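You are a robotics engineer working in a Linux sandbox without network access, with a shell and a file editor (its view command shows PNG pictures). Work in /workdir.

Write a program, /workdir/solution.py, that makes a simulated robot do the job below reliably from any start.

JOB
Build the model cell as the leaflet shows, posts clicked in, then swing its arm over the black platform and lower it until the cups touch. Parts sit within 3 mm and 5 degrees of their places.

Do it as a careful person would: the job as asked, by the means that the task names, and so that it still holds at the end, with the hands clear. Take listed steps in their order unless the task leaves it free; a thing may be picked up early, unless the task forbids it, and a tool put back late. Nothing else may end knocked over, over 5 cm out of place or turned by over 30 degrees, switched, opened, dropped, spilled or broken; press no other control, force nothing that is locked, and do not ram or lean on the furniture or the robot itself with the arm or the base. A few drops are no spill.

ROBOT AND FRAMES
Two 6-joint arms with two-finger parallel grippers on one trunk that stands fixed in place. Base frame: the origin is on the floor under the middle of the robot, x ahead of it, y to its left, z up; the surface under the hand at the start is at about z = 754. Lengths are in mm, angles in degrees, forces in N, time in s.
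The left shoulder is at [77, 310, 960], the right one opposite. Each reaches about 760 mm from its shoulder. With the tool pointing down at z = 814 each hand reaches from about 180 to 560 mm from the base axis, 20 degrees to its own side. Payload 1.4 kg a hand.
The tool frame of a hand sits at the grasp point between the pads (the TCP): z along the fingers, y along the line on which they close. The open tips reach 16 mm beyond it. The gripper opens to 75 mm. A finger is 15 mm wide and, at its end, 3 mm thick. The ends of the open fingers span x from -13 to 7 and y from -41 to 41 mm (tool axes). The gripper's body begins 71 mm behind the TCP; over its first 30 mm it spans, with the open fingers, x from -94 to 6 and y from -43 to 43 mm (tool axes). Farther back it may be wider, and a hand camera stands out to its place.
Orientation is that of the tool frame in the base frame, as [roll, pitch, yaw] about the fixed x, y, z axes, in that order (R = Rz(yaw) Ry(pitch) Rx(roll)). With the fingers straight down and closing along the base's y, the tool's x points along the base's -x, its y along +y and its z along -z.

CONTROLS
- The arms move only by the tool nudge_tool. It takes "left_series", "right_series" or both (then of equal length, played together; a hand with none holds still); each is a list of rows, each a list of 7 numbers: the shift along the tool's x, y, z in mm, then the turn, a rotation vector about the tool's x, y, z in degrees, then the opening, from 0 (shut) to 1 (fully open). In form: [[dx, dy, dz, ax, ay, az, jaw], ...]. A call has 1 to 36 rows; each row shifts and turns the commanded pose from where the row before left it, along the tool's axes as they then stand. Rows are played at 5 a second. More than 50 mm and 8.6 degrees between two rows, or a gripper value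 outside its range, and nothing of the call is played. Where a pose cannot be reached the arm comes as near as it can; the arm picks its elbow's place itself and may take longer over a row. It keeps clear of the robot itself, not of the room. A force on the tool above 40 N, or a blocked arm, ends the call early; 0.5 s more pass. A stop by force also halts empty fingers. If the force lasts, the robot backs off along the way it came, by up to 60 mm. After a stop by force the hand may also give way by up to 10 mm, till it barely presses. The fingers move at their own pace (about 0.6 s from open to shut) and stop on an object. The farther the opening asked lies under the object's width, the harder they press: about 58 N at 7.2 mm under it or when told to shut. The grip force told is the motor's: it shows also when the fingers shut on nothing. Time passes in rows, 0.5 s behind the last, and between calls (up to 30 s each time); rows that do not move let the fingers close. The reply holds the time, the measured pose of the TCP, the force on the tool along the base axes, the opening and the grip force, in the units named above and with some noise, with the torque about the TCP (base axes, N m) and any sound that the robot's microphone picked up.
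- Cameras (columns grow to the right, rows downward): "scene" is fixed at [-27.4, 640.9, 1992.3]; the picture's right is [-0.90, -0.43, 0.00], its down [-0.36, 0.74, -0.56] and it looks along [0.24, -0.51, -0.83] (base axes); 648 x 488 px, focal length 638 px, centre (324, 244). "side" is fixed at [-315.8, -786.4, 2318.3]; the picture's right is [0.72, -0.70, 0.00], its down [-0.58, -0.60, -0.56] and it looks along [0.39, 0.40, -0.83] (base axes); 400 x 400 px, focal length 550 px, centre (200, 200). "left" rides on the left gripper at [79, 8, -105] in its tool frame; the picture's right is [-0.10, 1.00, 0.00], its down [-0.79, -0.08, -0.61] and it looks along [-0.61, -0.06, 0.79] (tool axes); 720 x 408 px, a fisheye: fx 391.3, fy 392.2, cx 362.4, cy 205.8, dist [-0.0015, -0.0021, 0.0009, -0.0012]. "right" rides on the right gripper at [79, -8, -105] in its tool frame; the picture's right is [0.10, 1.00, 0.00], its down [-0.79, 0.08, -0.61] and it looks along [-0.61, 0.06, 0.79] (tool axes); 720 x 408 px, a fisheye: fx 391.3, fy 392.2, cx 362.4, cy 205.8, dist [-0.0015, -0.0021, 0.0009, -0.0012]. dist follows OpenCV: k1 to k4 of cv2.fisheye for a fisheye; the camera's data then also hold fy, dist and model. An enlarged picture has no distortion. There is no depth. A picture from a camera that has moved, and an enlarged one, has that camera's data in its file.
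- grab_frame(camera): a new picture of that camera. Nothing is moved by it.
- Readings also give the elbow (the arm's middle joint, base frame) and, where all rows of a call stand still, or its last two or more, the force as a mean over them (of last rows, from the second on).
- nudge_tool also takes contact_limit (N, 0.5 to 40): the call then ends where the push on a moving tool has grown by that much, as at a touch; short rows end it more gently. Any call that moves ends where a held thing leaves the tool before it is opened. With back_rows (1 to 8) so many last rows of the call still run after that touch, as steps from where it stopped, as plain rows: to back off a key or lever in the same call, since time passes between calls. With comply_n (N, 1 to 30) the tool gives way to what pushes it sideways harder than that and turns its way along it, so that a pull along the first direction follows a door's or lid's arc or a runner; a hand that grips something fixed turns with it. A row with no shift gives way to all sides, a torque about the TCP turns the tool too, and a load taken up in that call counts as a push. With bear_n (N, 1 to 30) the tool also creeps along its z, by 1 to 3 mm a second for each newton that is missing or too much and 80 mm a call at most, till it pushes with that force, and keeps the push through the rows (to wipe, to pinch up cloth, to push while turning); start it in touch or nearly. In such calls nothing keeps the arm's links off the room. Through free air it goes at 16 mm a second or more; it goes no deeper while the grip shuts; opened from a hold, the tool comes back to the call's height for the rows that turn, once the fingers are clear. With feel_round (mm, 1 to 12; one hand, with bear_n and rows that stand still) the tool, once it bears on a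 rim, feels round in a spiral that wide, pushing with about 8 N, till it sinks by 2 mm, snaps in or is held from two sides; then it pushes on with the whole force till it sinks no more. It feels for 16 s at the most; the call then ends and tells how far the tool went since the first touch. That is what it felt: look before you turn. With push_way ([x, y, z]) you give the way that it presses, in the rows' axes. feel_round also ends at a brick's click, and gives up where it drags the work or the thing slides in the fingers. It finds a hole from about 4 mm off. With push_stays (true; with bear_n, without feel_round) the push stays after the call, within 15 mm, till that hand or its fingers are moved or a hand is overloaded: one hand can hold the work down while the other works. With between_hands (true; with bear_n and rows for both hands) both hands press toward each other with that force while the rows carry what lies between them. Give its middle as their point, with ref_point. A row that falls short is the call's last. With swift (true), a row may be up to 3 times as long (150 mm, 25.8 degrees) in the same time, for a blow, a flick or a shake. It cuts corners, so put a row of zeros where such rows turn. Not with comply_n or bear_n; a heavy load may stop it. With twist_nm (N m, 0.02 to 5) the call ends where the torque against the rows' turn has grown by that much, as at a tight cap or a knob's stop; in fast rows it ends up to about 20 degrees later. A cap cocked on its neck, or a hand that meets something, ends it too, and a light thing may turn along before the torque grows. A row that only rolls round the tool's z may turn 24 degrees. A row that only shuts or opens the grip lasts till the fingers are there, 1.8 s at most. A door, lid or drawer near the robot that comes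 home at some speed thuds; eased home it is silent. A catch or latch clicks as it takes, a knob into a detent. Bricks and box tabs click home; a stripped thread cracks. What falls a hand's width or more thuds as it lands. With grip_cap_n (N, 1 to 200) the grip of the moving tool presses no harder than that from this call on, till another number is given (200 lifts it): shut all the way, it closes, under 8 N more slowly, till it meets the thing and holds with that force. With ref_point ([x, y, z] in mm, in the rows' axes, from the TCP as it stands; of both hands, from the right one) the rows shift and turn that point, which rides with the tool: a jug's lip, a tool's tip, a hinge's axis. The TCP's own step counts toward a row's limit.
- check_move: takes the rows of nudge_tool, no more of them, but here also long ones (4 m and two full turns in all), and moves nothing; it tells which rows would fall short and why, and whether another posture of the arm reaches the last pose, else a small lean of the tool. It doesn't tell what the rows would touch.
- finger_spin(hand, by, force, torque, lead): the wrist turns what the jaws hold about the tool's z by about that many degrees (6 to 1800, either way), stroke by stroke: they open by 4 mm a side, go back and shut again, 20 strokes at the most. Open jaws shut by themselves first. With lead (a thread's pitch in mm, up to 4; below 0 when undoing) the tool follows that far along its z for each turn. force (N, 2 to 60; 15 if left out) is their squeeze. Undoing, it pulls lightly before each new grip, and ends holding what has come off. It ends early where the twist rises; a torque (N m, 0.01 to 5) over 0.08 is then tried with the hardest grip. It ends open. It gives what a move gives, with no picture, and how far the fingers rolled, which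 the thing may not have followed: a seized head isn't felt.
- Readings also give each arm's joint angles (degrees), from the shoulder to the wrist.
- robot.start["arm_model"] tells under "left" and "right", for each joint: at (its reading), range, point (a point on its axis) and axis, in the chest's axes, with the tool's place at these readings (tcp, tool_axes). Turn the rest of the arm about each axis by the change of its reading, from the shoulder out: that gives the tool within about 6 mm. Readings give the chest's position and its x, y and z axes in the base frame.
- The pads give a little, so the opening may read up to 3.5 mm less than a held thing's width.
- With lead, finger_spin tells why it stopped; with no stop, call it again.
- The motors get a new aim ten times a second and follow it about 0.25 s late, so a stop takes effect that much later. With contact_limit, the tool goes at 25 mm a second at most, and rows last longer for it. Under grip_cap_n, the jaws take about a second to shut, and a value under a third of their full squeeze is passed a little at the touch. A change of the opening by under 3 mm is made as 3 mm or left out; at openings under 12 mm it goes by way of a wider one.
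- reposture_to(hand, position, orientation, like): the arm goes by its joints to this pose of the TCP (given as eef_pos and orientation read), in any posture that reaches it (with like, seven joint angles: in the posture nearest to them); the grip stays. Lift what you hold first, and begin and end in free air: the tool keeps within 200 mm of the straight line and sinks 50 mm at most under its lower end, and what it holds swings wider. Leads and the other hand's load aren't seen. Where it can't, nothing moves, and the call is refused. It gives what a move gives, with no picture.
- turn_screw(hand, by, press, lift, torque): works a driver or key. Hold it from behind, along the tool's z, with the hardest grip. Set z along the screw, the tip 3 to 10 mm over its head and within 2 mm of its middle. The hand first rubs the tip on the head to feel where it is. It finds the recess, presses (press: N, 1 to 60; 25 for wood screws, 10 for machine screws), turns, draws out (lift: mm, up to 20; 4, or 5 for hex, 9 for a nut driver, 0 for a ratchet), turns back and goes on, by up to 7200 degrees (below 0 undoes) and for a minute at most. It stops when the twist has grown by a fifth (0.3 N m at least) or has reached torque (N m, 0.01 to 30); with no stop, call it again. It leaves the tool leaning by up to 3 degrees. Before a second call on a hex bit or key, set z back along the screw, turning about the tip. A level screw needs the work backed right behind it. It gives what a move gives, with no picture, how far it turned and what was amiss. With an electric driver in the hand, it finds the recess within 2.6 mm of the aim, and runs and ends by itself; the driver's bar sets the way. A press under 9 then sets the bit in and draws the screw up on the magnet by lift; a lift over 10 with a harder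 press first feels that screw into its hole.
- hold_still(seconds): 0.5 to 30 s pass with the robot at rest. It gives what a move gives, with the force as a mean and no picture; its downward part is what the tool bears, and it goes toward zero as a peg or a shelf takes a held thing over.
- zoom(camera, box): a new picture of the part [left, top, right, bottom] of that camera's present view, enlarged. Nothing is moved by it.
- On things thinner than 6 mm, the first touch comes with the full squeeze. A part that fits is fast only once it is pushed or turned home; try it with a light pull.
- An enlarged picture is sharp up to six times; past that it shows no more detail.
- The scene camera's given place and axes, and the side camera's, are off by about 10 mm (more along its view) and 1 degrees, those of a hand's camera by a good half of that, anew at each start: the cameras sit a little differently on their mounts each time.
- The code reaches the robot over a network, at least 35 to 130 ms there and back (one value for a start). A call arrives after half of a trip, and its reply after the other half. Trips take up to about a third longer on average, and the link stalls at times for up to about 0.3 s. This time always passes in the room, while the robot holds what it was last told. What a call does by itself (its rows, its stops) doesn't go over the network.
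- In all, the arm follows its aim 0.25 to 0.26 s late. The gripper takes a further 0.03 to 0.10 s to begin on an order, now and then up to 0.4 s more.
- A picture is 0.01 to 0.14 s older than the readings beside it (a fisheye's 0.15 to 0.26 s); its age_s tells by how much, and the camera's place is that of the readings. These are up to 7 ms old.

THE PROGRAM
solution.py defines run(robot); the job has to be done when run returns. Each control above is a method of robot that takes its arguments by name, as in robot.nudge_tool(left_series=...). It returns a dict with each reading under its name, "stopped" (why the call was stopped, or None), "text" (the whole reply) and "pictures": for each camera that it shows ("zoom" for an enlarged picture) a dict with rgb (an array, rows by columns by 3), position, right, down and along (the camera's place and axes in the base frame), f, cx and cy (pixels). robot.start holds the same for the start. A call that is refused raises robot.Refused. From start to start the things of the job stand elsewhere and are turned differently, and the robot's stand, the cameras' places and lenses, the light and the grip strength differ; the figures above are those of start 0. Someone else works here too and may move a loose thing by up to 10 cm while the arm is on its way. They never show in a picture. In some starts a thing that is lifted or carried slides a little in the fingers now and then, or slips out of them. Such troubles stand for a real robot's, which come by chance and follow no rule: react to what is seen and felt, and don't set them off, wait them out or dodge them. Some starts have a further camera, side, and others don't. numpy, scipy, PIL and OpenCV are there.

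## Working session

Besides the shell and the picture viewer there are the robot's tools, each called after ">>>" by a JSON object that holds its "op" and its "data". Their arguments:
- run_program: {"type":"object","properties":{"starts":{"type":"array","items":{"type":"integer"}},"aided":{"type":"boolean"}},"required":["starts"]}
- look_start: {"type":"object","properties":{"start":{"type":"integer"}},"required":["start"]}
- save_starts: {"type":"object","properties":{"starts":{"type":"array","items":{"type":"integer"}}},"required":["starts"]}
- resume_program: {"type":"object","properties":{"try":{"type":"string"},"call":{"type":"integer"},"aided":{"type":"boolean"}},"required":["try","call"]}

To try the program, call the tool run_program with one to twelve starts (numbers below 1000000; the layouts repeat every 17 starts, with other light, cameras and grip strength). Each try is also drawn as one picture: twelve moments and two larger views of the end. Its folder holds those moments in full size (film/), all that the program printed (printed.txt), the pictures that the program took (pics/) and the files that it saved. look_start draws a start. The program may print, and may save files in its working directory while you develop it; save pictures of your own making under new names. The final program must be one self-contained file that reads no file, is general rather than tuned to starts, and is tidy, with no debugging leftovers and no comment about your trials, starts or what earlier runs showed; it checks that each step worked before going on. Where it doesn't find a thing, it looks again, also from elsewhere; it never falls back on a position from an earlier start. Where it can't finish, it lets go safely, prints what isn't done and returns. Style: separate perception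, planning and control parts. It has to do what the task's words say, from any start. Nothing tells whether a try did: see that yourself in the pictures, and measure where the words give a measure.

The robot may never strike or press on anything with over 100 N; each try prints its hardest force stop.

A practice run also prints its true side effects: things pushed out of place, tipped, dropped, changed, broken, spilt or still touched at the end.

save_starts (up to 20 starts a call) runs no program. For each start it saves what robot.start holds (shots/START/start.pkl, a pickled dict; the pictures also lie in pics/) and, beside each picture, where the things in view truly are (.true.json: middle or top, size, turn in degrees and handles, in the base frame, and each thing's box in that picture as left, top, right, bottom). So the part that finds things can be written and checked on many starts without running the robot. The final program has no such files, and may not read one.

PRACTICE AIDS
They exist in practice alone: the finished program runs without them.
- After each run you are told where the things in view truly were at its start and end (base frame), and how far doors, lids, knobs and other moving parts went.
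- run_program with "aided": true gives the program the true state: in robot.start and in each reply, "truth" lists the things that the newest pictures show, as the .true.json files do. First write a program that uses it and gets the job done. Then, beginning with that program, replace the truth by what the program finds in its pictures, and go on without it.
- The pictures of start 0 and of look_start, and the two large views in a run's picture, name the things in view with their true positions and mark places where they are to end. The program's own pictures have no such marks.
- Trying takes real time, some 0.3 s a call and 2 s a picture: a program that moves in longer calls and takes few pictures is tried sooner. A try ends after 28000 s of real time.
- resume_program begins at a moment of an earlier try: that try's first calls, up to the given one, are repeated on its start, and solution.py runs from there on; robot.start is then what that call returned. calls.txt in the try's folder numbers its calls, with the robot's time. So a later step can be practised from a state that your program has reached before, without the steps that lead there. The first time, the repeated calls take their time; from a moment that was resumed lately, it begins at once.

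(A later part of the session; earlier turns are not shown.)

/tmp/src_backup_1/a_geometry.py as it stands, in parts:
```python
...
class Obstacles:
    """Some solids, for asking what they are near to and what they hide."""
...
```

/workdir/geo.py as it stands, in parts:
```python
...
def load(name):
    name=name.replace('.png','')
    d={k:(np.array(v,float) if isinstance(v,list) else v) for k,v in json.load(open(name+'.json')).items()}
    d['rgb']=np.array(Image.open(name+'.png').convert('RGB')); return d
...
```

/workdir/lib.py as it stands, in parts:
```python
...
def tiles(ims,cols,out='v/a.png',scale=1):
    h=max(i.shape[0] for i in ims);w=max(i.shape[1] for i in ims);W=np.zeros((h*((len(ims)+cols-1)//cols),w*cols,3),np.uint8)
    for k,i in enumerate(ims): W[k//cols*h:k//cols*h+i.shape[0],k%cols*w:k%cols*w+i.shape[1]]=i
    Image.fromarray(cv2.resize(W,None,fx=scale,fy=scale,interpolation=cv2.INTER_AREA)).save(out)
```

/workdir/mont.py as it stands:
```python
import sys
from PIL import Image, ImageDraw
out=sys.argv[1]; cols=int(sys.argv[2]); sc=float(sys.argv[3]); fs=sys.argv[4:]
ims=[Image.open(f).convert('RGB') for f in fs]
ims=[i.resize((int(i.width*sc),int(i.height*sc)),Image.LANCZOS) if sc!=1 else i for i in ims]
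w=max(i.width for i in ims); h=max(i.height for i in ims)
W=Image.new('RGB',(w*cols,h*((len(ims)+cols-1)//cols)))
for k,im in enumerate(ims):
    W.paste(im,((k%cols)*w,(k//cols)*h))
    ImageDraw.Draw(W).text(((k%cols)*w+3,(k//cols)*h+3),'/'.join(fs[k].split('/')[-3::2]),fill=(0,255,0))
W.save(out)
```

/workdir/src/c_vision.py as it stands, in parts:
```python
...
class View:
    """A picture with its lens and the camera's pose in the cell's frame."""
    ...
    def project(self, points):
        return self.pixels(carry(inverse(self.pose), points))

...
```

```bash
cd /workdir && cut -c1-190 runs/019_start2/out.txt | sed -n '30,330p' | grep -v "  plate" | cut -c1-170 | tail -n 150
```

```text
 126.3 c40    play l 0  p[-78.2 116.9  17.8] h60 l0 err [0.2 0.5 0.4] r0.2 F [ 1. -0. -0.] w 75.1
 128.0 c41    play l 4  p[-78.8 118.1  64.9] h60 l0 err [-0.6  1.2 -3. ] r0.4 F [ 0. -0. -0.] w 75.1
 128.8 c42   measure cheese [-74.8 119.2  16.3] h-0.0 tilt [0. 0.] x [-0.  0. -0.] [-0.1 -0.2  1.3] sh 0.92 n 129
 131.7 c42  plan cheese [128. 272.   1.] (213, 'left', 20, -90, -90) t2.9
 133.8 c42   route 5 clear 22..24 q [ 13.  65.  36.  72.  70. -75.] t2.1
 141.7 c43    play l 34  p[128.7 292.8  85.7] h-90 l20 err [0.7 1.  1.5] r0.3 F [-1.  0. -0.] w 75.1
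 142.6 c44   measure cheese [126.7 271.1   1.9] h0.0 tilt [-0. -0.] x [ 0. -0.  0.] [-1.3 -0.9  0.9] sh 0.93 n 129
 142.6 c44   measure cheese [126.7 271.    1.8] h0.0 tilt [-0. -0.] x [ 0. -0.  0.] [2.7 7.  0.8] sh 0.93 n 129
 142.6 c44  stock [('ch', 127.0, 271.0), ('ch', -208.0, 384.0), ('po', 44.0, 344.0), ('po', 44.0, 296.0), ('po', 44.0, 248.0), ('pl', -144.0, -336.0)] t0.0
 144.3 c45    play l 4  p[126.5 286.1  47.2] h-90 l20 err [-0.2  1.7 -0.4] r0.2 F [1. 0. 1.] w 75.1
 145.4 c46   measure cheese [126.8 272.3   2.3] h0.0 tilt [-0. -0.] x [ 0.  0. -0.] [0.1 1.2 0.5] sh 0.93 n 129
 147.3 c47    play l 6  p[127.3 280.3  10.4] h-90 l20 err [0.6 2.1 3.8] r0.4 F [1. 1. 1.] w 75.1
 148.5 c48    play l 3  p[127.2 278.2   6.5] h-90 l20 err [0.9 1.8 3.3] r0.2 F [-2.  1. -0.] w 75.1
 150.3 c49    play l 0  p[126.9 278.2   4.3] h-90 l20 err [0.6 1.8 1.1] r0.2 F [ 1. -1.  1.] w 50.0
 153.2 c50    play l 6  p[125.  278.7  49.4] h-90 l20 err [-1.9  0.4 -5. ] r0.6 F [ 0. -1.  0.] w 50.0
 153.7 c50   route 4 clear 27..24 q [ 43.  34.  95.  35.  74. -44.] t0.5
 157.5 c51    play l 16  p[-73.6 126.2  69.4] h-90 l19 err [ 1.3  0.3 -2.7] r0.7 F [ 1.  0. -1.] w 50.0
 158.4 c52   measure cheese [-72.3 120.1  66.3] h-89.8 tilt [ 0.6 -0.5] x [0.  0.2 0. ] [ 0.1 -1.6 -1.1] sh 0.66 n 91
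 160.5 c53    play l 3  p[-75.8 127.8  58.9] h-90 l20 err [-0.2  1.   0.8] r0.3 F [ 0. -1. -0.] w 50.0
 161.3 c54   measure cheese [-74.3 121.2  56.4] h-89.8 tilt [0.2 0. ] x [ 0.   0.2 -0. ] [ 0.2 -1.2 -1. ] sh 0.64 n 88
 162.1 c55   measure cheese [-74.3 121.3  56.4] h-89.8 tilt [0.2 0. ] x [ 0.   0.2 -0. ] [ 0.2 -1.2 -0.9] sh 0.63 n 86
 165.6 c56    play l 8  p[-75.1 126.9  48.7] h-90 l20 err [1.  0.7 2.6] r0.1 F [0. 0. 0.] w 50.0
 166.4 c57   measure cheese [-73.9 119.8  46.3] h-90.1 tilt [-0.2  0.3] x [ 0.   0.2 -0. ] [ 0.2 -1.4 -1. ] sh 0.57 n 78
 170.2 c58    play l 8  p[-75.9 127.2  48.6] h-90 l20 err [0.8 1.  2.6] r0.1 F [-1.  0. -0.] w 50.0
 171.1 c59   measure cheese [-74.6 120.2  46.2] h-90.1 tilt [ 0.1 -0. ] x [ 0.   0.2 -0. ] [ 0.2 -1.5 -1. ] sh 0.55 n 76
 172.6 c60    play l 0  p[-75.8 127.3  48. ] h-90 l20 err [0.8 1.  2.1] r0.1 F [-1.  2. -1.] w 58.1
 173.5 c61    play l 0  p[-75.8 127.3  48. ] h-90 l20 err [0.8 1.  2.1] r0.1 F [-0.  0.  1.] w 75.1
 175.0 c62    play l 4  p[-75.6 129.   95.3] h-90 l19 err [ 0.3  1.7 -2.8] r0.6 F [-0. -1. -1.] w 75.1
 175.8 c63   measure cheese [-74.6 120.7  46.2] h-0.0 tilt [0. 0.] x [-0.  0. -0.] [-0.   0.5  1.2] sh 0.85 n 92
 178.2 c63  plan cheese [-208.  384.    1.] (206, 'left', -20, -30, 30) t2.3
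 178.4 c63   route 3 clear 26..29 q [ 20.  20. 123.  55.  93.  -9.] t0.3
 181.6 c64    play l 14  p[-200.1  377.6   84.6] h-30 l-20 err [-0.3 -1.7  0.5] r0.4 F [-0. -0. -0.] w 75.1
 182.6 c65   measure cheese [-209.8  391.1    2.3] h-0.0 tilt [ 0. -0.] x [ 0.  0. -0.] [-1.8  7.1  1.3] sh 0.93 n 112
 182.6 c65   measure cheese [-209.8  391.1    2.3] h-0.0 tilt [ 0. -0.] x [ 0.  0. -0.] [-1.8  3.1  1.3] sh 0.93 n 112
 182.6 c65  stock [('ch', -210.0, 391.0), ('po', 44.0, 344.0), ('po', 44.0, 296.0), ('po', 44.0, 248.0), ('pl', -144.0, -336.0)] t0.0
 184.4 c66    play l 4  p[-207.4  388.5   50. ] h-30 l-20 err [-0.  -1.2  2. ] r0.2 F [ 1. -1.  1.] w 75.1
 185.2 c67   measure cheese [-209.6  391.     3.6] h0.0 tilt [ 0. -0.] x [0. 0. 0.] [ 0.2 -0.1  1.3] sh 0.93 n 119
 187.1 c68    play l 6  p[-212.8  391.7    9.9] h-30 l-20 err [ 0.7 -1.6  2. ] r0.1 F [0. 1. 1.] w 75.1
 188.3 c69    play l 3  p[-213.1  392.8    7.3] h-30 l-20 err [ 1.2 -2.1  1.3] r0.2 F [-1. -0.  1.] w 75.1
 190.1 c70    play l 0  p[-212.9  393.1    7. ] h-30 l-20 err [ 1.4 -1.8  1. ] r0.3 F [ 1. -1.  1.] w 49.2
 192.9 c71    play l 6  p[-212.5  393.2   55. ] h-30 l-20 err [ 0.3  0.1 -2. ] r0.4 F [-0. -1. -1.] w 49.2
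 193.6 c71   route 3 clear 22..24 q [34. 52. 63. 73. 71. 63.] t0.7
 199.8 c72    play l 15  p[-76.6 119.  103.7] h30 l-19 err [1.9 0.8 0.3] r0.5 F [ 3. -2.  0.] w 49.2
 200.7 c73   measure cheese [-72.3 121.7 100. ] h29.6 tilt [-0.6  0.1] x [-0.1 -0.  -0. ] [-0.7  0.   0. ] sh 0.61 n 80
 203.0 c74    play l 3  p[-76.7 118.7  88.8] h30 l-20 err [2.  1.1 0.3] r0.4 F [-0.  0. -1.] w 49.2
 205.3 c75    play l 3  p[-80.3 118.2  85.3] h30 l-20 err [ 0.3  1.7 -2.9] r0.4 F [ 1.  1. -0.] w 49.2
 207.4 c76    play l 3  p[-78.9 117.2  88.9] h30 l-20 err [ 0.   1.3 -2.5] r0.4 F [-1.  0. -1.] w 49.2
 208.2 c77   measure cheese [-75.3 119.5  85.9] h30.0 tilt [-0.2 -0.3] x [-0. -0. -0.] [-0.9  0.1  0.3] sh 0.61 n 80
 209.3 c78   measure cheese [-75.4 119.4  85.9] h30.0 tilt [-0.2 -0.3] x [-0. -0. -0.] [-0.9  0.   0.3] sh 0.60 n 78
 213.3 c79    play l 8  p[-77.  115.6  79.3] h30 l-20 err [ 1.8 -0.5  2.7] r0.4 F [ 1. -0.  1.] w 49.2
 214.2 c80   measure cheese [-73.8 117.5  76.5] h29.9 tilt [-0.1  0. ] x [-0. -0. -0.] [-0.9  0.   0.2] sh 0.62 n 81
 217.5 c81    play l 8  p[-78.9 117.1  79.5] h30 l-20 err [ 0.7 -0.3  2.9] r0.4 F [ 2. -1.  1.] w 49.2
 218.4 c82   measure cheese [-76.1 118.9  76.8] h29.9 tilt [ 0.3 -0.2] x [-0.  0. -0.] [-0.9  0.1  0.3] sh 0.61 n 80
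 222.8 c83    play l 8  p[-78.2 117.3  79.7] h30 l-20 err [ 0.9 -0.7  3.3] r0.2 F [ 2. -1.  2.] w 49.2
 223.6 c84   measure cheese [-75.6 118.6  76.6] h29.9 tilt [0.1 0.2] x [-0. -0.  0.] [-0.9  0.1  0.2] sh 0.60 n 78
 227.7 c85    play l 8  p[-77.9 117.1  79.3] h30 l-20 err [ 1.  -1.6  2.9] r0.3 F [ 0. -1.  1.] w 49.2
 228.6 c86   measure cheese [-74.7 118.8  76.5] h29.9 tilt [-0.1  0.3] x [-0. -0. -0.] [-0.8  0.   0.2] sh 0.60 n 79
 233.0 c87    play l 8  p[-77.8 117.   79.3] h30 l-20 err [ 1.3 -2.3  2.9] r0.5 F [ 0. -1.  1.] w 49.2
 233.9 c88   measure cheese [-74.4 118.8  76.5] h29.9 tilt [-0.1  0.3] x [-0. -0.  0.] [-0.8  0.   0.2] sh 0.60 n 78
 238.2 c89    play l 8  p[-77.5 118.   79.5] h30 l-20 err [ 1.8 -2.   3. ] r0.4 F [-0. -1.  0.] w 49.2
 239.2 c90   measure cheese [-74.3 119.9  76.7] h29.9 tilt [-0.1 -0.2] x [-0. -0. -0.] [-1.   0.   0.3] sh 0.56 n 73
 240.5 c91    play l 0  p[-79.1 119.4  75.7] h30 l-20 err [ 0.2 -0.7 -0.8] r0.1 F [ 1. -1. -0.] w 57.4
 241.3 c92    play l 0  p[-78.2 118.4  77.5] h30 l-20 err [ 1.1 -1.7  1. ] r0.2 F [ 0. -1.  0.] w 75.1
 243.0 c93    play l 4  p[-77.8 118.3 123.8] h30 l-20 err [ 0.3 -0.1 -3.7] r0.6 F [-1.  1. -0.] w 75.1
 243.8 c94   measure cheese [-73.8 119.7  76.5] h0.0 tilt [0. 0.] x [-0.  0.  0.] [ 0.5 -0.2  1.5] sh 0.67 n 86
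 246.6 c94  plan post [ 44. 248.   0.] (198, 'left', 10, -105, -150) t2.7
 246.7 c94   route 2 clear 22..70 q [ 22.  45.  49.  82.  79. -81.] t0.1
 253.2 c95    play l 23  p[ 46.6 257.6 189.7] h-105 l10 err [-0.6 -2.4 -1.1] r0.5 F [-0.  1. -1.] w 31.4
 254.4 c96   measure post [ 45.  246.7   0.1] h0.0 tilt [ 0. -0.] x [0. 0. 0.] [ 1.  -1.3  0.1] sh 1.00 n 145
 254.5 c96   measure post [ 45.  246.8   0.3] h0.0 tilt [ 0. -0.] x [0. 0. 0.] [-3.  -9.2  0.3] sh 0.99 n 144
 254.5 c96  stock [('po', 44.0, 344.0), ('po', 44.0, 296.0), ('po', 45.0, 247.0), ('pl', -144.0, -336.0)] t0.0
 255.9 c97    play l 4  p[ 47.2 255.3 151.6] h-105 l10 err [-0.2 -0.3 -1.6] r0.3 F [ 3. -0.  1.] w 31.4
 256.7 c98   measure post [ 45.4 246.7   0.6] h-0.0 tilt [ 0. -0.] x [ 0.  0. -0.] [ 0.4 -0.   0.5] sh 1.00 n 145
 258.0 c99    play l 6  p[ 47.8 250.7 114.8] h-105 l10 err [ 1.1 -1.2  3.2] r0.5 F [ 0.  0. -0.] w 31.4
 259.0 c100    play l 3  p[ 46.7 251.5 110.4] h-105 l10 err [ 1.  -1.7  1.8] r0.3 F [ 0.  0. -0.] w 31.4
 260.7 c101    play l 0  p[ 45.9 252.2 109.5] h-105 l10 err [ 0.2 -1.   1. ] r0.1 F [-3.  1. -0.] w 11.1
 264.5 c102    play l 5  p[ 46.  251.5 145.7] h-105 l10 err [-0.  -0.7 -3.8] r0.4 F [-1.  1. -0.] w 11.1
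 264.7 c102   route 3 clear 27..17 q [  41.   46.   58.   77.   78. -108.] t0.2
 269.7 c103    play l 10  p[-22.  121.4 138.5] h-150 l10 err [-0.5 -2.1 -0.3] r0.3 F [-1.  0.  0.] w 11.1
 271.1 c104   measure post [-26.4 117.6  29.7] h-149.7 tilt [-0.1  0.3] x [ 0.2 -0.   0. ] [-0.6  0.9 -0.4] sh 0.60 n 88
 273.7 c105    play l 4  p[-33.6 121.3 123. ] h-150 l10 err [-0.4 -1.4 -3.1] r0.3 F [ 1. -1. -0.] w 11.1
 275.8 c106    play l 3  p[-33.7 121.6 125.1] h-150 l10 err [-1.  -2.4 -4. ] r0.3 F [-1.  1. -1.] w 11.1
 276.7 c107   measure post [-46.3 114.4  15.9] h-149.8 tilt [4.6 2.4] x [-2.1  4.4 -0. ] [-8.8 -3.5 -0.4] sh 0.77 n 112
 278.0 c108   measure post [-46.2 114.4  15.9] h-149.8 tilt [4.6 2.3] x [-2.1  4.3 -0. ] [-8.7 -3.4 -0.5] sh 0.79 n 114
 284.3 c109    play l 12  p[-36.6 122.3 118.8] h-150 l7 err [ 0.2 -1.2  6.6] r0.3 F [-0. -1.  4.] w 10.7
 285.4 c110   measure post [-34.5 121.5   9.5] h-149.8 tilt [-3.3 -1.4] x [0.2 0.  0. ] [-0.7  0.3 -0.8] sh 0.70 n 102
 290.8 c111    play l 12  p[-36.3 123.5 118.5] h-150 l9 err [ 0.4 -1.1  6.2] r0.3 F [ 2. -1.  3.] w 10.7
 291.7 c112   measure post [-47.2 116.1   9.1] h-150.2 tilt [3.1 1.9] x [-2.   4.2 -0. ] [-8.6 -3.3 -1. ] sh 0.75 n 109
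 297.4 c113    play l 12  p[-36.7 123.3 118.6] h-150 l7 err [ 1.1 -0.9  6.1] r0.4 F [ 0. -1.  4.] w 10.7
 298.3 c114   measure post [-35.4 122.2   9.5] h-149.8 tilt [-3.2 -1.5] x [ 0.  -0.1 -0. ] [-0.5  0.2 -0.8] sh 0.70 n 102
 303.4 c115    play l 12  p[-36.6 123.5 118.3] h-150 l9 err [ 0.6 -1.5  6.1] r0.5 F [ 1. -1.  4.] w 10.7
 304.3 c116   measure post [-47.7 115.9   9.4] h-150.2 tilt [3.2 1.9] x [-2.2  4.4 -0. ] [-8.9 -3.6 -0.7] sh 0.82 n 119
 308.9 c117    play l 12  p[-38.6 124.1 118.7] h-150 l6 err [-0.5 -0.6  6.5] r0.3 F [-1.  1.  2.] w 10.7
 309.8 c118   measure post [-36.4 124.7   9.6] h-149.8 tilt [-3.2 -1.6] x [-0.1 -0.2 -0. ] [-0.5  0.2 -0.6] sh 0.71 n 103
 315.2 c119    play l 12  p[-36.7 122.2 118.3] h-150 l9 err [ 0.1 -2.2  6.2] r0.3 F [ 0. -1.  2.] w 10.7
 316.3 c120   measure post [-47.8 115.8   9.3] h-150.3 tilt [3.2 1.3] x [-2.1  4.3  0. ] [-8.8 -3.5 -0.8] sh 0.83 n 121
 322.1 c121    play l 12  p[-39.2 124.2 118.6] h-150 l7 err [-1.5 -0.7  6.3] r0.3 F [ 1. -1.  3.] w 10.7
 323.1 c122   measure post [-37.4 124.4   9.6] h-149.7 tilt [-3.2 -1.5] x [-0.2 -0.2 -0. ] [-0.4  0.1 -0.6] sh 0.72 n 105
 328.5 c123    play l 12  p[-36.3 123.1 118.4] h-150 l9 err [-0.3 -1.5  6.3] r0.2 F [-1.  1.  2.] w 10.7
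 329.4 c124   measure post [-38.7 119.4   9.7] h-150.2 tilt [-1.1 -0.2] x [-0.4 -0.1 -0. ] [-0.3 -0.5 -0.4] sh 0.51 n 74
 334.4 c125    play l 12  p[-37.1 123.3 111.5] h-150 l10 err [-0.6 -1.8 -0.2] r0.3 F [ 1. -1.  0.] w 10.7
 335.4 c126   measure post [-41.8 120.1   2.1] h-150.0 tilt [-0.1 -0.7] x [-0.1 -0.1 -0. ] [-0.6 -0.  -0.7] sh 0.64 n 94
 339.5 c127    play l 5  p[-37.7 123.8 109.7] h-150 l10 err [-1.2  0.5 18.3] r0.5 F [-2.  0.  7.] w 10.7
 341.7 c128    play l 2  p[-38.1 123.6 109.2] h-150 l10 err [-1.5  0.5 25.8] r0.8 F [ 0. -2. 11.] w 10.7
 343.4 c129    play l 2  p[-38.3 124.1 107.9] h-150 l10 err [-1.7  1.1 32.5] r1.0 F [ 0. -1. 13.] w 11.1 heard: snap
 345.7 c130    play l 4  p[-37.3 124.1 109.6] h-150 l10 err [-0.9  0.5  1.7] r0.4 F [-2.  2. -1.] w 11.1
 346.5 c131    play l 0  p[-35.8 122.7 108.2] h-150 l10 err [ 0.6 -0.9  0.4] r0.2 F [-1.  1. -0.] w 18.9
 347.0 c132    play l 0  p[-36.2 122.9 107.4] h-150 l10 err [ 0.2 -0.7 -0.4] r0.2 F [-2.  2. -1.] w 31.8
 347.9 c133    play l 3  p[-35.7 121.7 143.9] h-150 l10 err [ 0.4 -1.2 -3.5] r0.3 F [-1. -0. -1.] w 31.8
 351.5 c133  plan post [ 44. 296.   0.] (232, 'left', 0, -75, -60) t3.6
 351.5 c133   route 2 clear 18..60 q [ 21.  47.  46.  85.  89. -53.] t0.0
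 355.0 c134    play l 13  p[ 41.1 298.8 190.2] h-75 l0 err [-1.5 -2.4 -0.2] r0.5 F [-2.  0. -2.] w 31.8
 355.9 c135   measure post [ 45.2 294.8   0.5] h-0.0 tilt [ 0. -0.] x [ 0.  0. -0.] [ 1.2 -1.2  0.5] sh 0.99 n 143
 356.0 c135   measure post [ 45.2 294.8   0.5] h-0.0 tilt [ 0. -0.] x [ 0.  0. -0.] [-2.8 -5.2  0.5] sh 0.99 n 143
 356.0 c135  stock [('po', 44.0, 344.0), ('po', 45.0, 295.0), ('pl', -144.0, -336.0)] t0.0
 357.0 c136    play l 4  p[ 43.4 297.1 150. ] h-75 l-0 err [-0.5 -2.9 -2.9] r0.3 F [ 3. -0. -0.] w 31.8
 357.8 c137   measure post [ 45.3 295.1   1.3] h-0.0 tilt [ 0. -0.] x [ 0.  0. -0.] [0.  0.3 0.8] sh 1.00 n 144
 358.9 c138    play l 6  p[ 43.1 298.  112.7] h-75 l0 err [-0.8 -2.3  1.1] r0.3 F [ 1. -1.  1.] w 31.8
 359.7 c139    play l 3  p[ 43.6 299.6 112.1] h-75 l0 err [-1.1 -2.9  1.6] r0.3 F [ 1. -0.  1.] w 31.8
 360.7 c140    play l 0  p[ 44.1 300.1 111.7] h-75 l0 err [-0.6 -2.4  1.2] r0.4 F [ 1.  0. -0.] w 11.1
 363.1 c141    play l 5  p[ 44.  298.6 150. ] h-75 l0 err [-0.1 -1.5 -1.7] r0.3 F [-1.  0. -1.] w 11.1
 363.2 c141   route 2 clear 30..12 q [ 44.  34.  79.  65.  89. -14.] t0.0
 366.0 c142    play l 8  p[-103.4  165.6  137.5] h-60 l-0 err [-1.5 -1.6 -3. ] r0.6 F [ 0.  0. -1.] w 11.1
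 367.0 c143   measure post [-101.9  163.1   25.8] h-60.0 tilt [ 0.5 -0.6] x [ 0.5 -0.  -0. ] [-0.4  1.9 -1.3] sh 0.83 n 120
 369.1 c144    play l 4  p[-95.3 154.2 129.2] h-60 l1 err [-0.  -1.3  0.5] r0.2 F [-1.  2. -0.] w 11.1
 370.1 c145   measure post [-92.2 151.1  17.9] h-59.9 tilt [-0.1 -0.1] x [ 0.5 -0.1  0. ] [-0.3  1.9 -1.3] sh 0.87 n 126
 371.0 c146   measure post [-92.2 151.2  18. ] h-59.9 tilt [-0.1 -0.2] x [ 0.5 -0.1  0. ] [-0.3  2.  -1.3] sh 0.86 n 125
 375.5 c147    play l 12  p[-94.3 154.  120.2] h-60 l1 err [ 0.5 -0.3  5.8] r0.2 F [ 1. -1.  3.] w 11.1
 376.4 c148   measure post [-91.5 150.4   9. ] h-60.0 tilt [-0.3 -0. ] x [ 0.6 -0.1  0. ] [-0.2  2.  -1.6] sh 0.88 n 127
 380.4 c149    play l 12  p[-93.7 152.  113.9] h-60 l1 err [ 0.8 -1.5 -0.6] r0.2 F [ 0.  0. -0.] w 10.7
 381.3 c150   measure post [-91.5 148.2   2.3] h-59.9 tilt [ 0. -0.] x [ 0.5 -0.2 -0. ] [-0.1  1.8 -1.6] sh 0.89 n 126
 384.1 c151    play l 5  p[-94.1 151.8 111.8] h-60 l1 err [-0.8  0.1 17.9] r0.2 F [ 1. -2.  9.] w 10.7
 385.7 c152    play l 2  p[-94.2 152.1 111.3] h-60 l1 err [-0.8  0.5 25.4] r0.4 F [ 0. -1. 12.] w 10.7
 388.4 c153    play l 2  p[-94.7 152.7 110.9] h-60 l1 err [-1.2  1.3 33. ] r0.8 F [ 0.  0. 14.] w 10.7
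 391.0 c154    play l 2  p[-95.2 152.5 110.3] h-60 l2 err [-1.7  1.2 40.5] r0.9 F [-0. -1. 19.] w 10.7
 393.7 c155    play l 2  p[-95.6 152.7 109.7] h-60 l2 err [-2.   1.5 48. ] r1.0 F [ 0. -0. 21.] w 10.7
 399.7 c156    play l 5  p[-94.3 152.8 112.9] h-60 l1 err [-1.1  0.8  3.2] r0.1 F [ 1. -1. -1.] w 10.7
 399.7 c156 TROUBLE Trouble a post does not click in
 399.7 c156 Traceback (most recent call last):
  File "solution.py", line 1766, in run
    else: _run(robot)
          ~~~~^^^^^^^
  File "solution.py", line 1661, in run
    job.fit_post(hole)
    ~~~~~~~~~~~~^^^^^^
  File "solution.py", line 1575, in fit_post
    raise Trouble("a post does not click in")
<run_path>.Trouble: a post does not click in

 399.8 c156 end
```

```bash
cd /workdir && python3 mont.py v/a.png 2 0.66 runs/019_start2/fit_107.jpg runs/019_start2/fit_110.jpg runs/019_start2/fit_126.jpg runs/019_start2/fit_150.jpg
```

```text
(no output)
```

View /workdir/v/a.png

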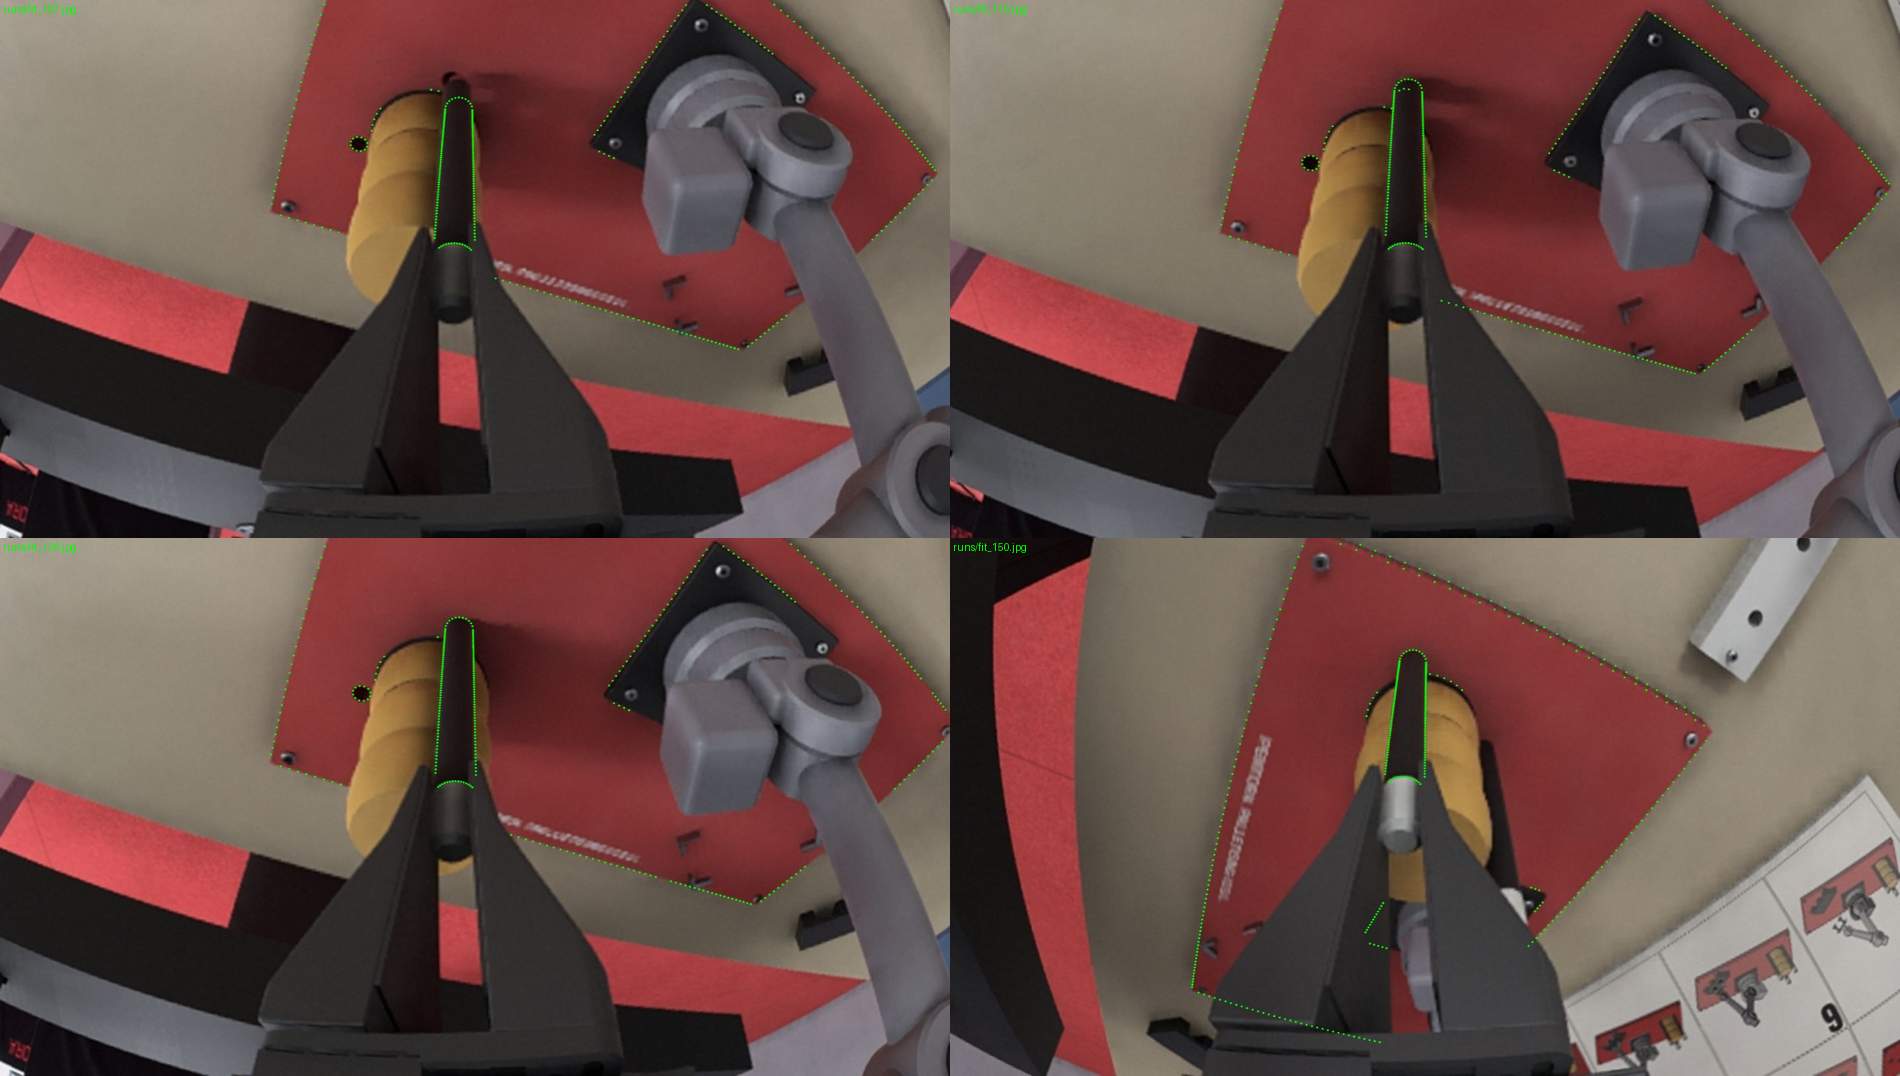

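```bash
cd /workdir && ls runs/019_start2/pics | sed -n '60,70p' && cat geo.py | head -30 && cat > replay.py <<'P'
from lib import *
def recs(run): return pickle.load(open(f'runs/{run}/rec.pkl','rb'))
def pic(run,call):
    L=[l for l in open(f'runs/{run}/calls.txt')]
    f=sorted(glob.glob(f'runs/{run}/pics/%03d_*.png'%call)); return f
P
head -20 runs/019_start2/calls.txt; grep -n "^10[4-9]\|call 10[4-9]" runs/019_start2/calls.txt
```

```text
077_left.png
080_left.json
080_left.png
082_left.json
082_left.png
089_left.json
089_left.png
094_left.json
094_left.png
095_left.json
095_left.png
import numpy as np, json, cv2
from PIL import Image
def load(name):
    name=name.replace('.png','')
    d={k:(np.array(v,float) if isinstance(v,list) else v) for k,v in json.load(open(name+'.json')).items()}
    d['rgb']=np.array(Image.open(name+'.png').convert('RGB')); return d
def camR(c):
    R=np.stack([c['right'],c['down'],c['along']],1); u,_,v=np.linalg.svd(R); return u@v
def project(c,P,R=None,t=None):
    R=camR(c) if R is None else R; t=c['position'] if t is None else t
    d=(np.asarray(P,float)-t)@R
    if c.get('model')=='fisheye':
        r=np.hypot(d[...,0],d[...,1])+1e-12; th=np.arctan2(r,d[...,2]); k=c['dist']; t2=th*th
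        s=th*(1+t2*(k[0]+t2*(k[1]+t2*(k[2]+t2*k[3]))))/r
    else: s=1/np.maximum(d[...,2],1e-6)
    return np.stack([c['f']*d[...,0]*s+c['cx'],c.get('fy',c['f'])*d[...,1]*s+c['cy']],-1)
def rectify(c,x0,x1,y0,y1,z,res,R=None,t=None):
    X,Y=np.meshgrid(np.arange(x1,x0,-res),np.arange(y1,y0,-res),indexing='ij')
    uv=project(c,np.stack([X,Y,np.full_like(X,z)],-1),R,t).astype(np.float32)
    return cv2.remap(c['rgb'],uv[...,0]-.5,uv[...,1]-.5,cv2.INTER_CUBIC)
1 8.3 s nudge_tool
2 8.4 s grab_frame
3 10.5 s nudge_tool
4 10.6 s grab_frame
5 13.9 s nudge_tool
6 14.0 s grab_frame
7 16.5 s nudge_tool
8 16.6 s grab_frame
9 18.9 s nudge_tool
10 22.7 s nudge_tool
11 22.8 s grab_frame
12 25.2 s nudge_tool
13 25.3 s grab_frame
14 28.8 s nudge_tool
15 28.9 s grab_frame
16 31.2 s nudge_tool
17 31.2 s grab_frame
18 34.9 s nudge_tool
19 35.2 s grab_frame
20 35.2 s grab_frame
104:104 198.5 s grab_frame
105:105 200.5 s nudge_tool
106:106 202.1 s nudge_tool
107:107 202.1 s grab_frame
108:108 202.3 s grab_frame
109:109 205.9 s nudge_tool
```

```bash
cd /workdir && ls runs/019_start2/pics/*.png | xargs -n1 basename | tr '\n' ' '; du -sh runs; df -h . | tail -1; cat t20.py | head -20
```

```text
000_left.png 000_right.png 000_scene.png 000_side.png 003_right.png 005_right.png 008_right.png 010_right.png 014_left.png 016_left.png 019_left.png 021_left.png 024_side.png 025_scene.png 028_left.png 030_left.png 038_left.png 041_left.png 042_left.png 045_left.png 047_left.png 052_left.png 055_left.png 057_left.png 065_left.png 067_left.png 068_left.png 070_left.png 073_left.png 077_left.png 080_left.png 082_left.png 089_left.png 094_left.png 095_left.png 097_left.png 100_left.png 102_left.png 104_left.png 106_left.png 109_left.png 113_left.png 116_left.png 118_left.png 125_left.png 128_left.png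 129_left.png 131_left.png 134_left.png 136_left.png 138_left.png 140_left.png 143_left.png 145_left.png 147_left.png 149_left.png 160_left.png 162_left.png 168_left.png 171_left.png 172_left.png 174_left.png 176_left.png 436M	runs
/dev/vda        252G  1.9G   80G   3% /
from lib import *
from scipy.optimize import least_squares
from scipy.spatial import cKDTree
R='runs/011_start1/'
rec=pickle.load(open(R+'rec.pkl','rb'))
ms=[r for r in rec if r['what']=='measure']
pics=sorted(glob.glob(R+'pics/*_left.png'))[5:]
print(len(ms),len(pics))
def outline(s,eye,spacing=1.0):
    r,cap,ch,top,rc=s
    rc=r; body=np.vstack([ring(r,0,72),ring(r,117-ch,72),ring(top,117,72)])
    w=silhouette([body],[white_inside],eye,spacing)[0]
    es=[part_of(w,w.points[:,2]>cap+1),part_of(w,w.points[:,2]<cap-1)._replace(cue=black_inside)]
    e=round_edge(vec(0,0,cap),rc,white_inside,60); e=part_of(e,e.outward@unit(eye*(1,1,0))>0.5)
    return es+[e._replace(outward=np.tile(-UP,(len(e.points),1)))]
data=[]
for m,p in zip(ms,pics):
    if m['call'] not in (22,24,42,45,47,50,52,54,56,59): continue
    v=View(load(p[:-4])) if 0 else View(dict(json.load(open(p[:-4]+'.json')),rgb=np.array(Image.open(p).convert('RGB'))))
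    v.pose=m['pose']; data.append((v,m))
```

```bash
cd /workdir && cat > replay.py <<'P'
from lib import *
import os
def recs(run): return pickle.load(open(f'runs/{run}/rec.pkl','rb'))
def pics(run):
    calls=[int(l.split()[0]) for l in open(f'runs/{run}/calls.txt') if 'grab_frame' in l]
    fs=[f for f in sorted(glob.glob(f'runs/{run}/pics/*.png')) if not os.path.basename(f).startswith('000')]
    assert len(calls)==len(fs),(len(calls),len(fs))
    return dict(zip(calls,fs))
def obst(d):
    o=Obstacles.__new__(Obstacles); vars(o).update(d); return o
def measures(run,kind=None):
    P=pics(run)
    for m in recs(run):
        if m['what']=='measure' and kind in (None,m['kind']):
            v=View(load(P[m['call']])); v.pose=m['pose']; v.hidden=np.unpackbits(m['hidden'])[:v.hidden.size].reshape(v.hidden.shape)
            yield m,v
P
cat > t31.py <<'P'
from replay import *
ims=[]
for m,v in measures('019_start2','post'):
    if m['call'] in (107,110,124,126,145,150):
        p=v.project(m['result'][:3,3]).astype(int); print(m['call'],p,v.table)
        rgb=load(pics('019_start2')[m['call']])['rgb']
        x0,y0=p[0]-35,max(p[1]-40,0)
        ims.append(cv2.resize(np.clip(rgb[y0:y0+90,x0:x0+70]*2.0,0,255).astype(np.uint8),None,fx=4.5,fy=4.5,interpolation=cv2.INTER_CUBIC))
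        if m['call'] in (107,110):
            for y in range(p[1]-30,p[1]+14,2): print(y,rgb[y,p[0]-1],rgb[y,p[0]+16])
tiles(ims,6)
P
python3 t31.py
```

```text
107 [347  83] [139.91 129.48 112.83]
53 [109  49  50] [109  47  48]
55 [86 36 37] [92 38 39]
57 [80 31 33] [78 31 31]
59 [74 33 34] [80 32 34]
61 [37 16 17] [82 34 35]
63 [34 19 20] [80 33 34]
65 [33 19 19] [79 30 31]
67 [34 19 20] [89 38 39]
69 [33 19 19] [93 40 40]
71 [33 18 18] [90 37 38]
73 [31 17 20] [89 37 38]
75 [33 20 21] [86 38 38]
77 [33 21 20] [76 31 32]
79 [33 20 20] [64 23 24]
81 [33 19 19] [59 22 22]
83 [33 21 21] [58 21 22]
85 [33 21 21] [54 20 21]
87 [32 19 19] [50 17 18]
89 [34 21 21] [48 18 18]
91 [31 19 21] [47 18 18]
93 [32 20 20] [46 18 19]
95 [30 19 19] [44 16 16]
110 [347  69] [133.04 123.17 107.17]
39 [122  47  48] [121  47  46]
41 [119  45  48] [121  47  47]
43 [119  48  48] [120  48  48]
45 [116  46  46] [117  45  45]
47 [114  45  45] [116  45  46]
49 [110  43  44] [113  45  45]
51 [105  42  43] [111  46  46]
53 [104  42  44] [106  45  45]
55 [98 42 43] [102  42  42]
57 [84 39 41] [90 38 38]
59 [71 38 40] [66 24 26]
61 [33 16 17] [56 19 20]
63 [28 16 17] [55 21 21]
65 [31 19 19] [56 21 22]
67 [30 18 19] [53 20 21]
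69 [31 19 20] [54 21 22]
71 [31 20 20] [57 23 24]
73 [30 19 19] [54 20 20]
75 [32 20 20] [63 25 26]
77 [32 21 22] [77 33 34]
79 [31 19 20] [86 38 39]
81 [30 19 20] [88 38 38]
124 [348  69] [149.84 138.92 120.94]
126 [347  69] [141.46 131.34 114.37]
145 [350  93] [136.87 125.91 109.35]
150 [350  94] [127.75 117.34 101.83]
```

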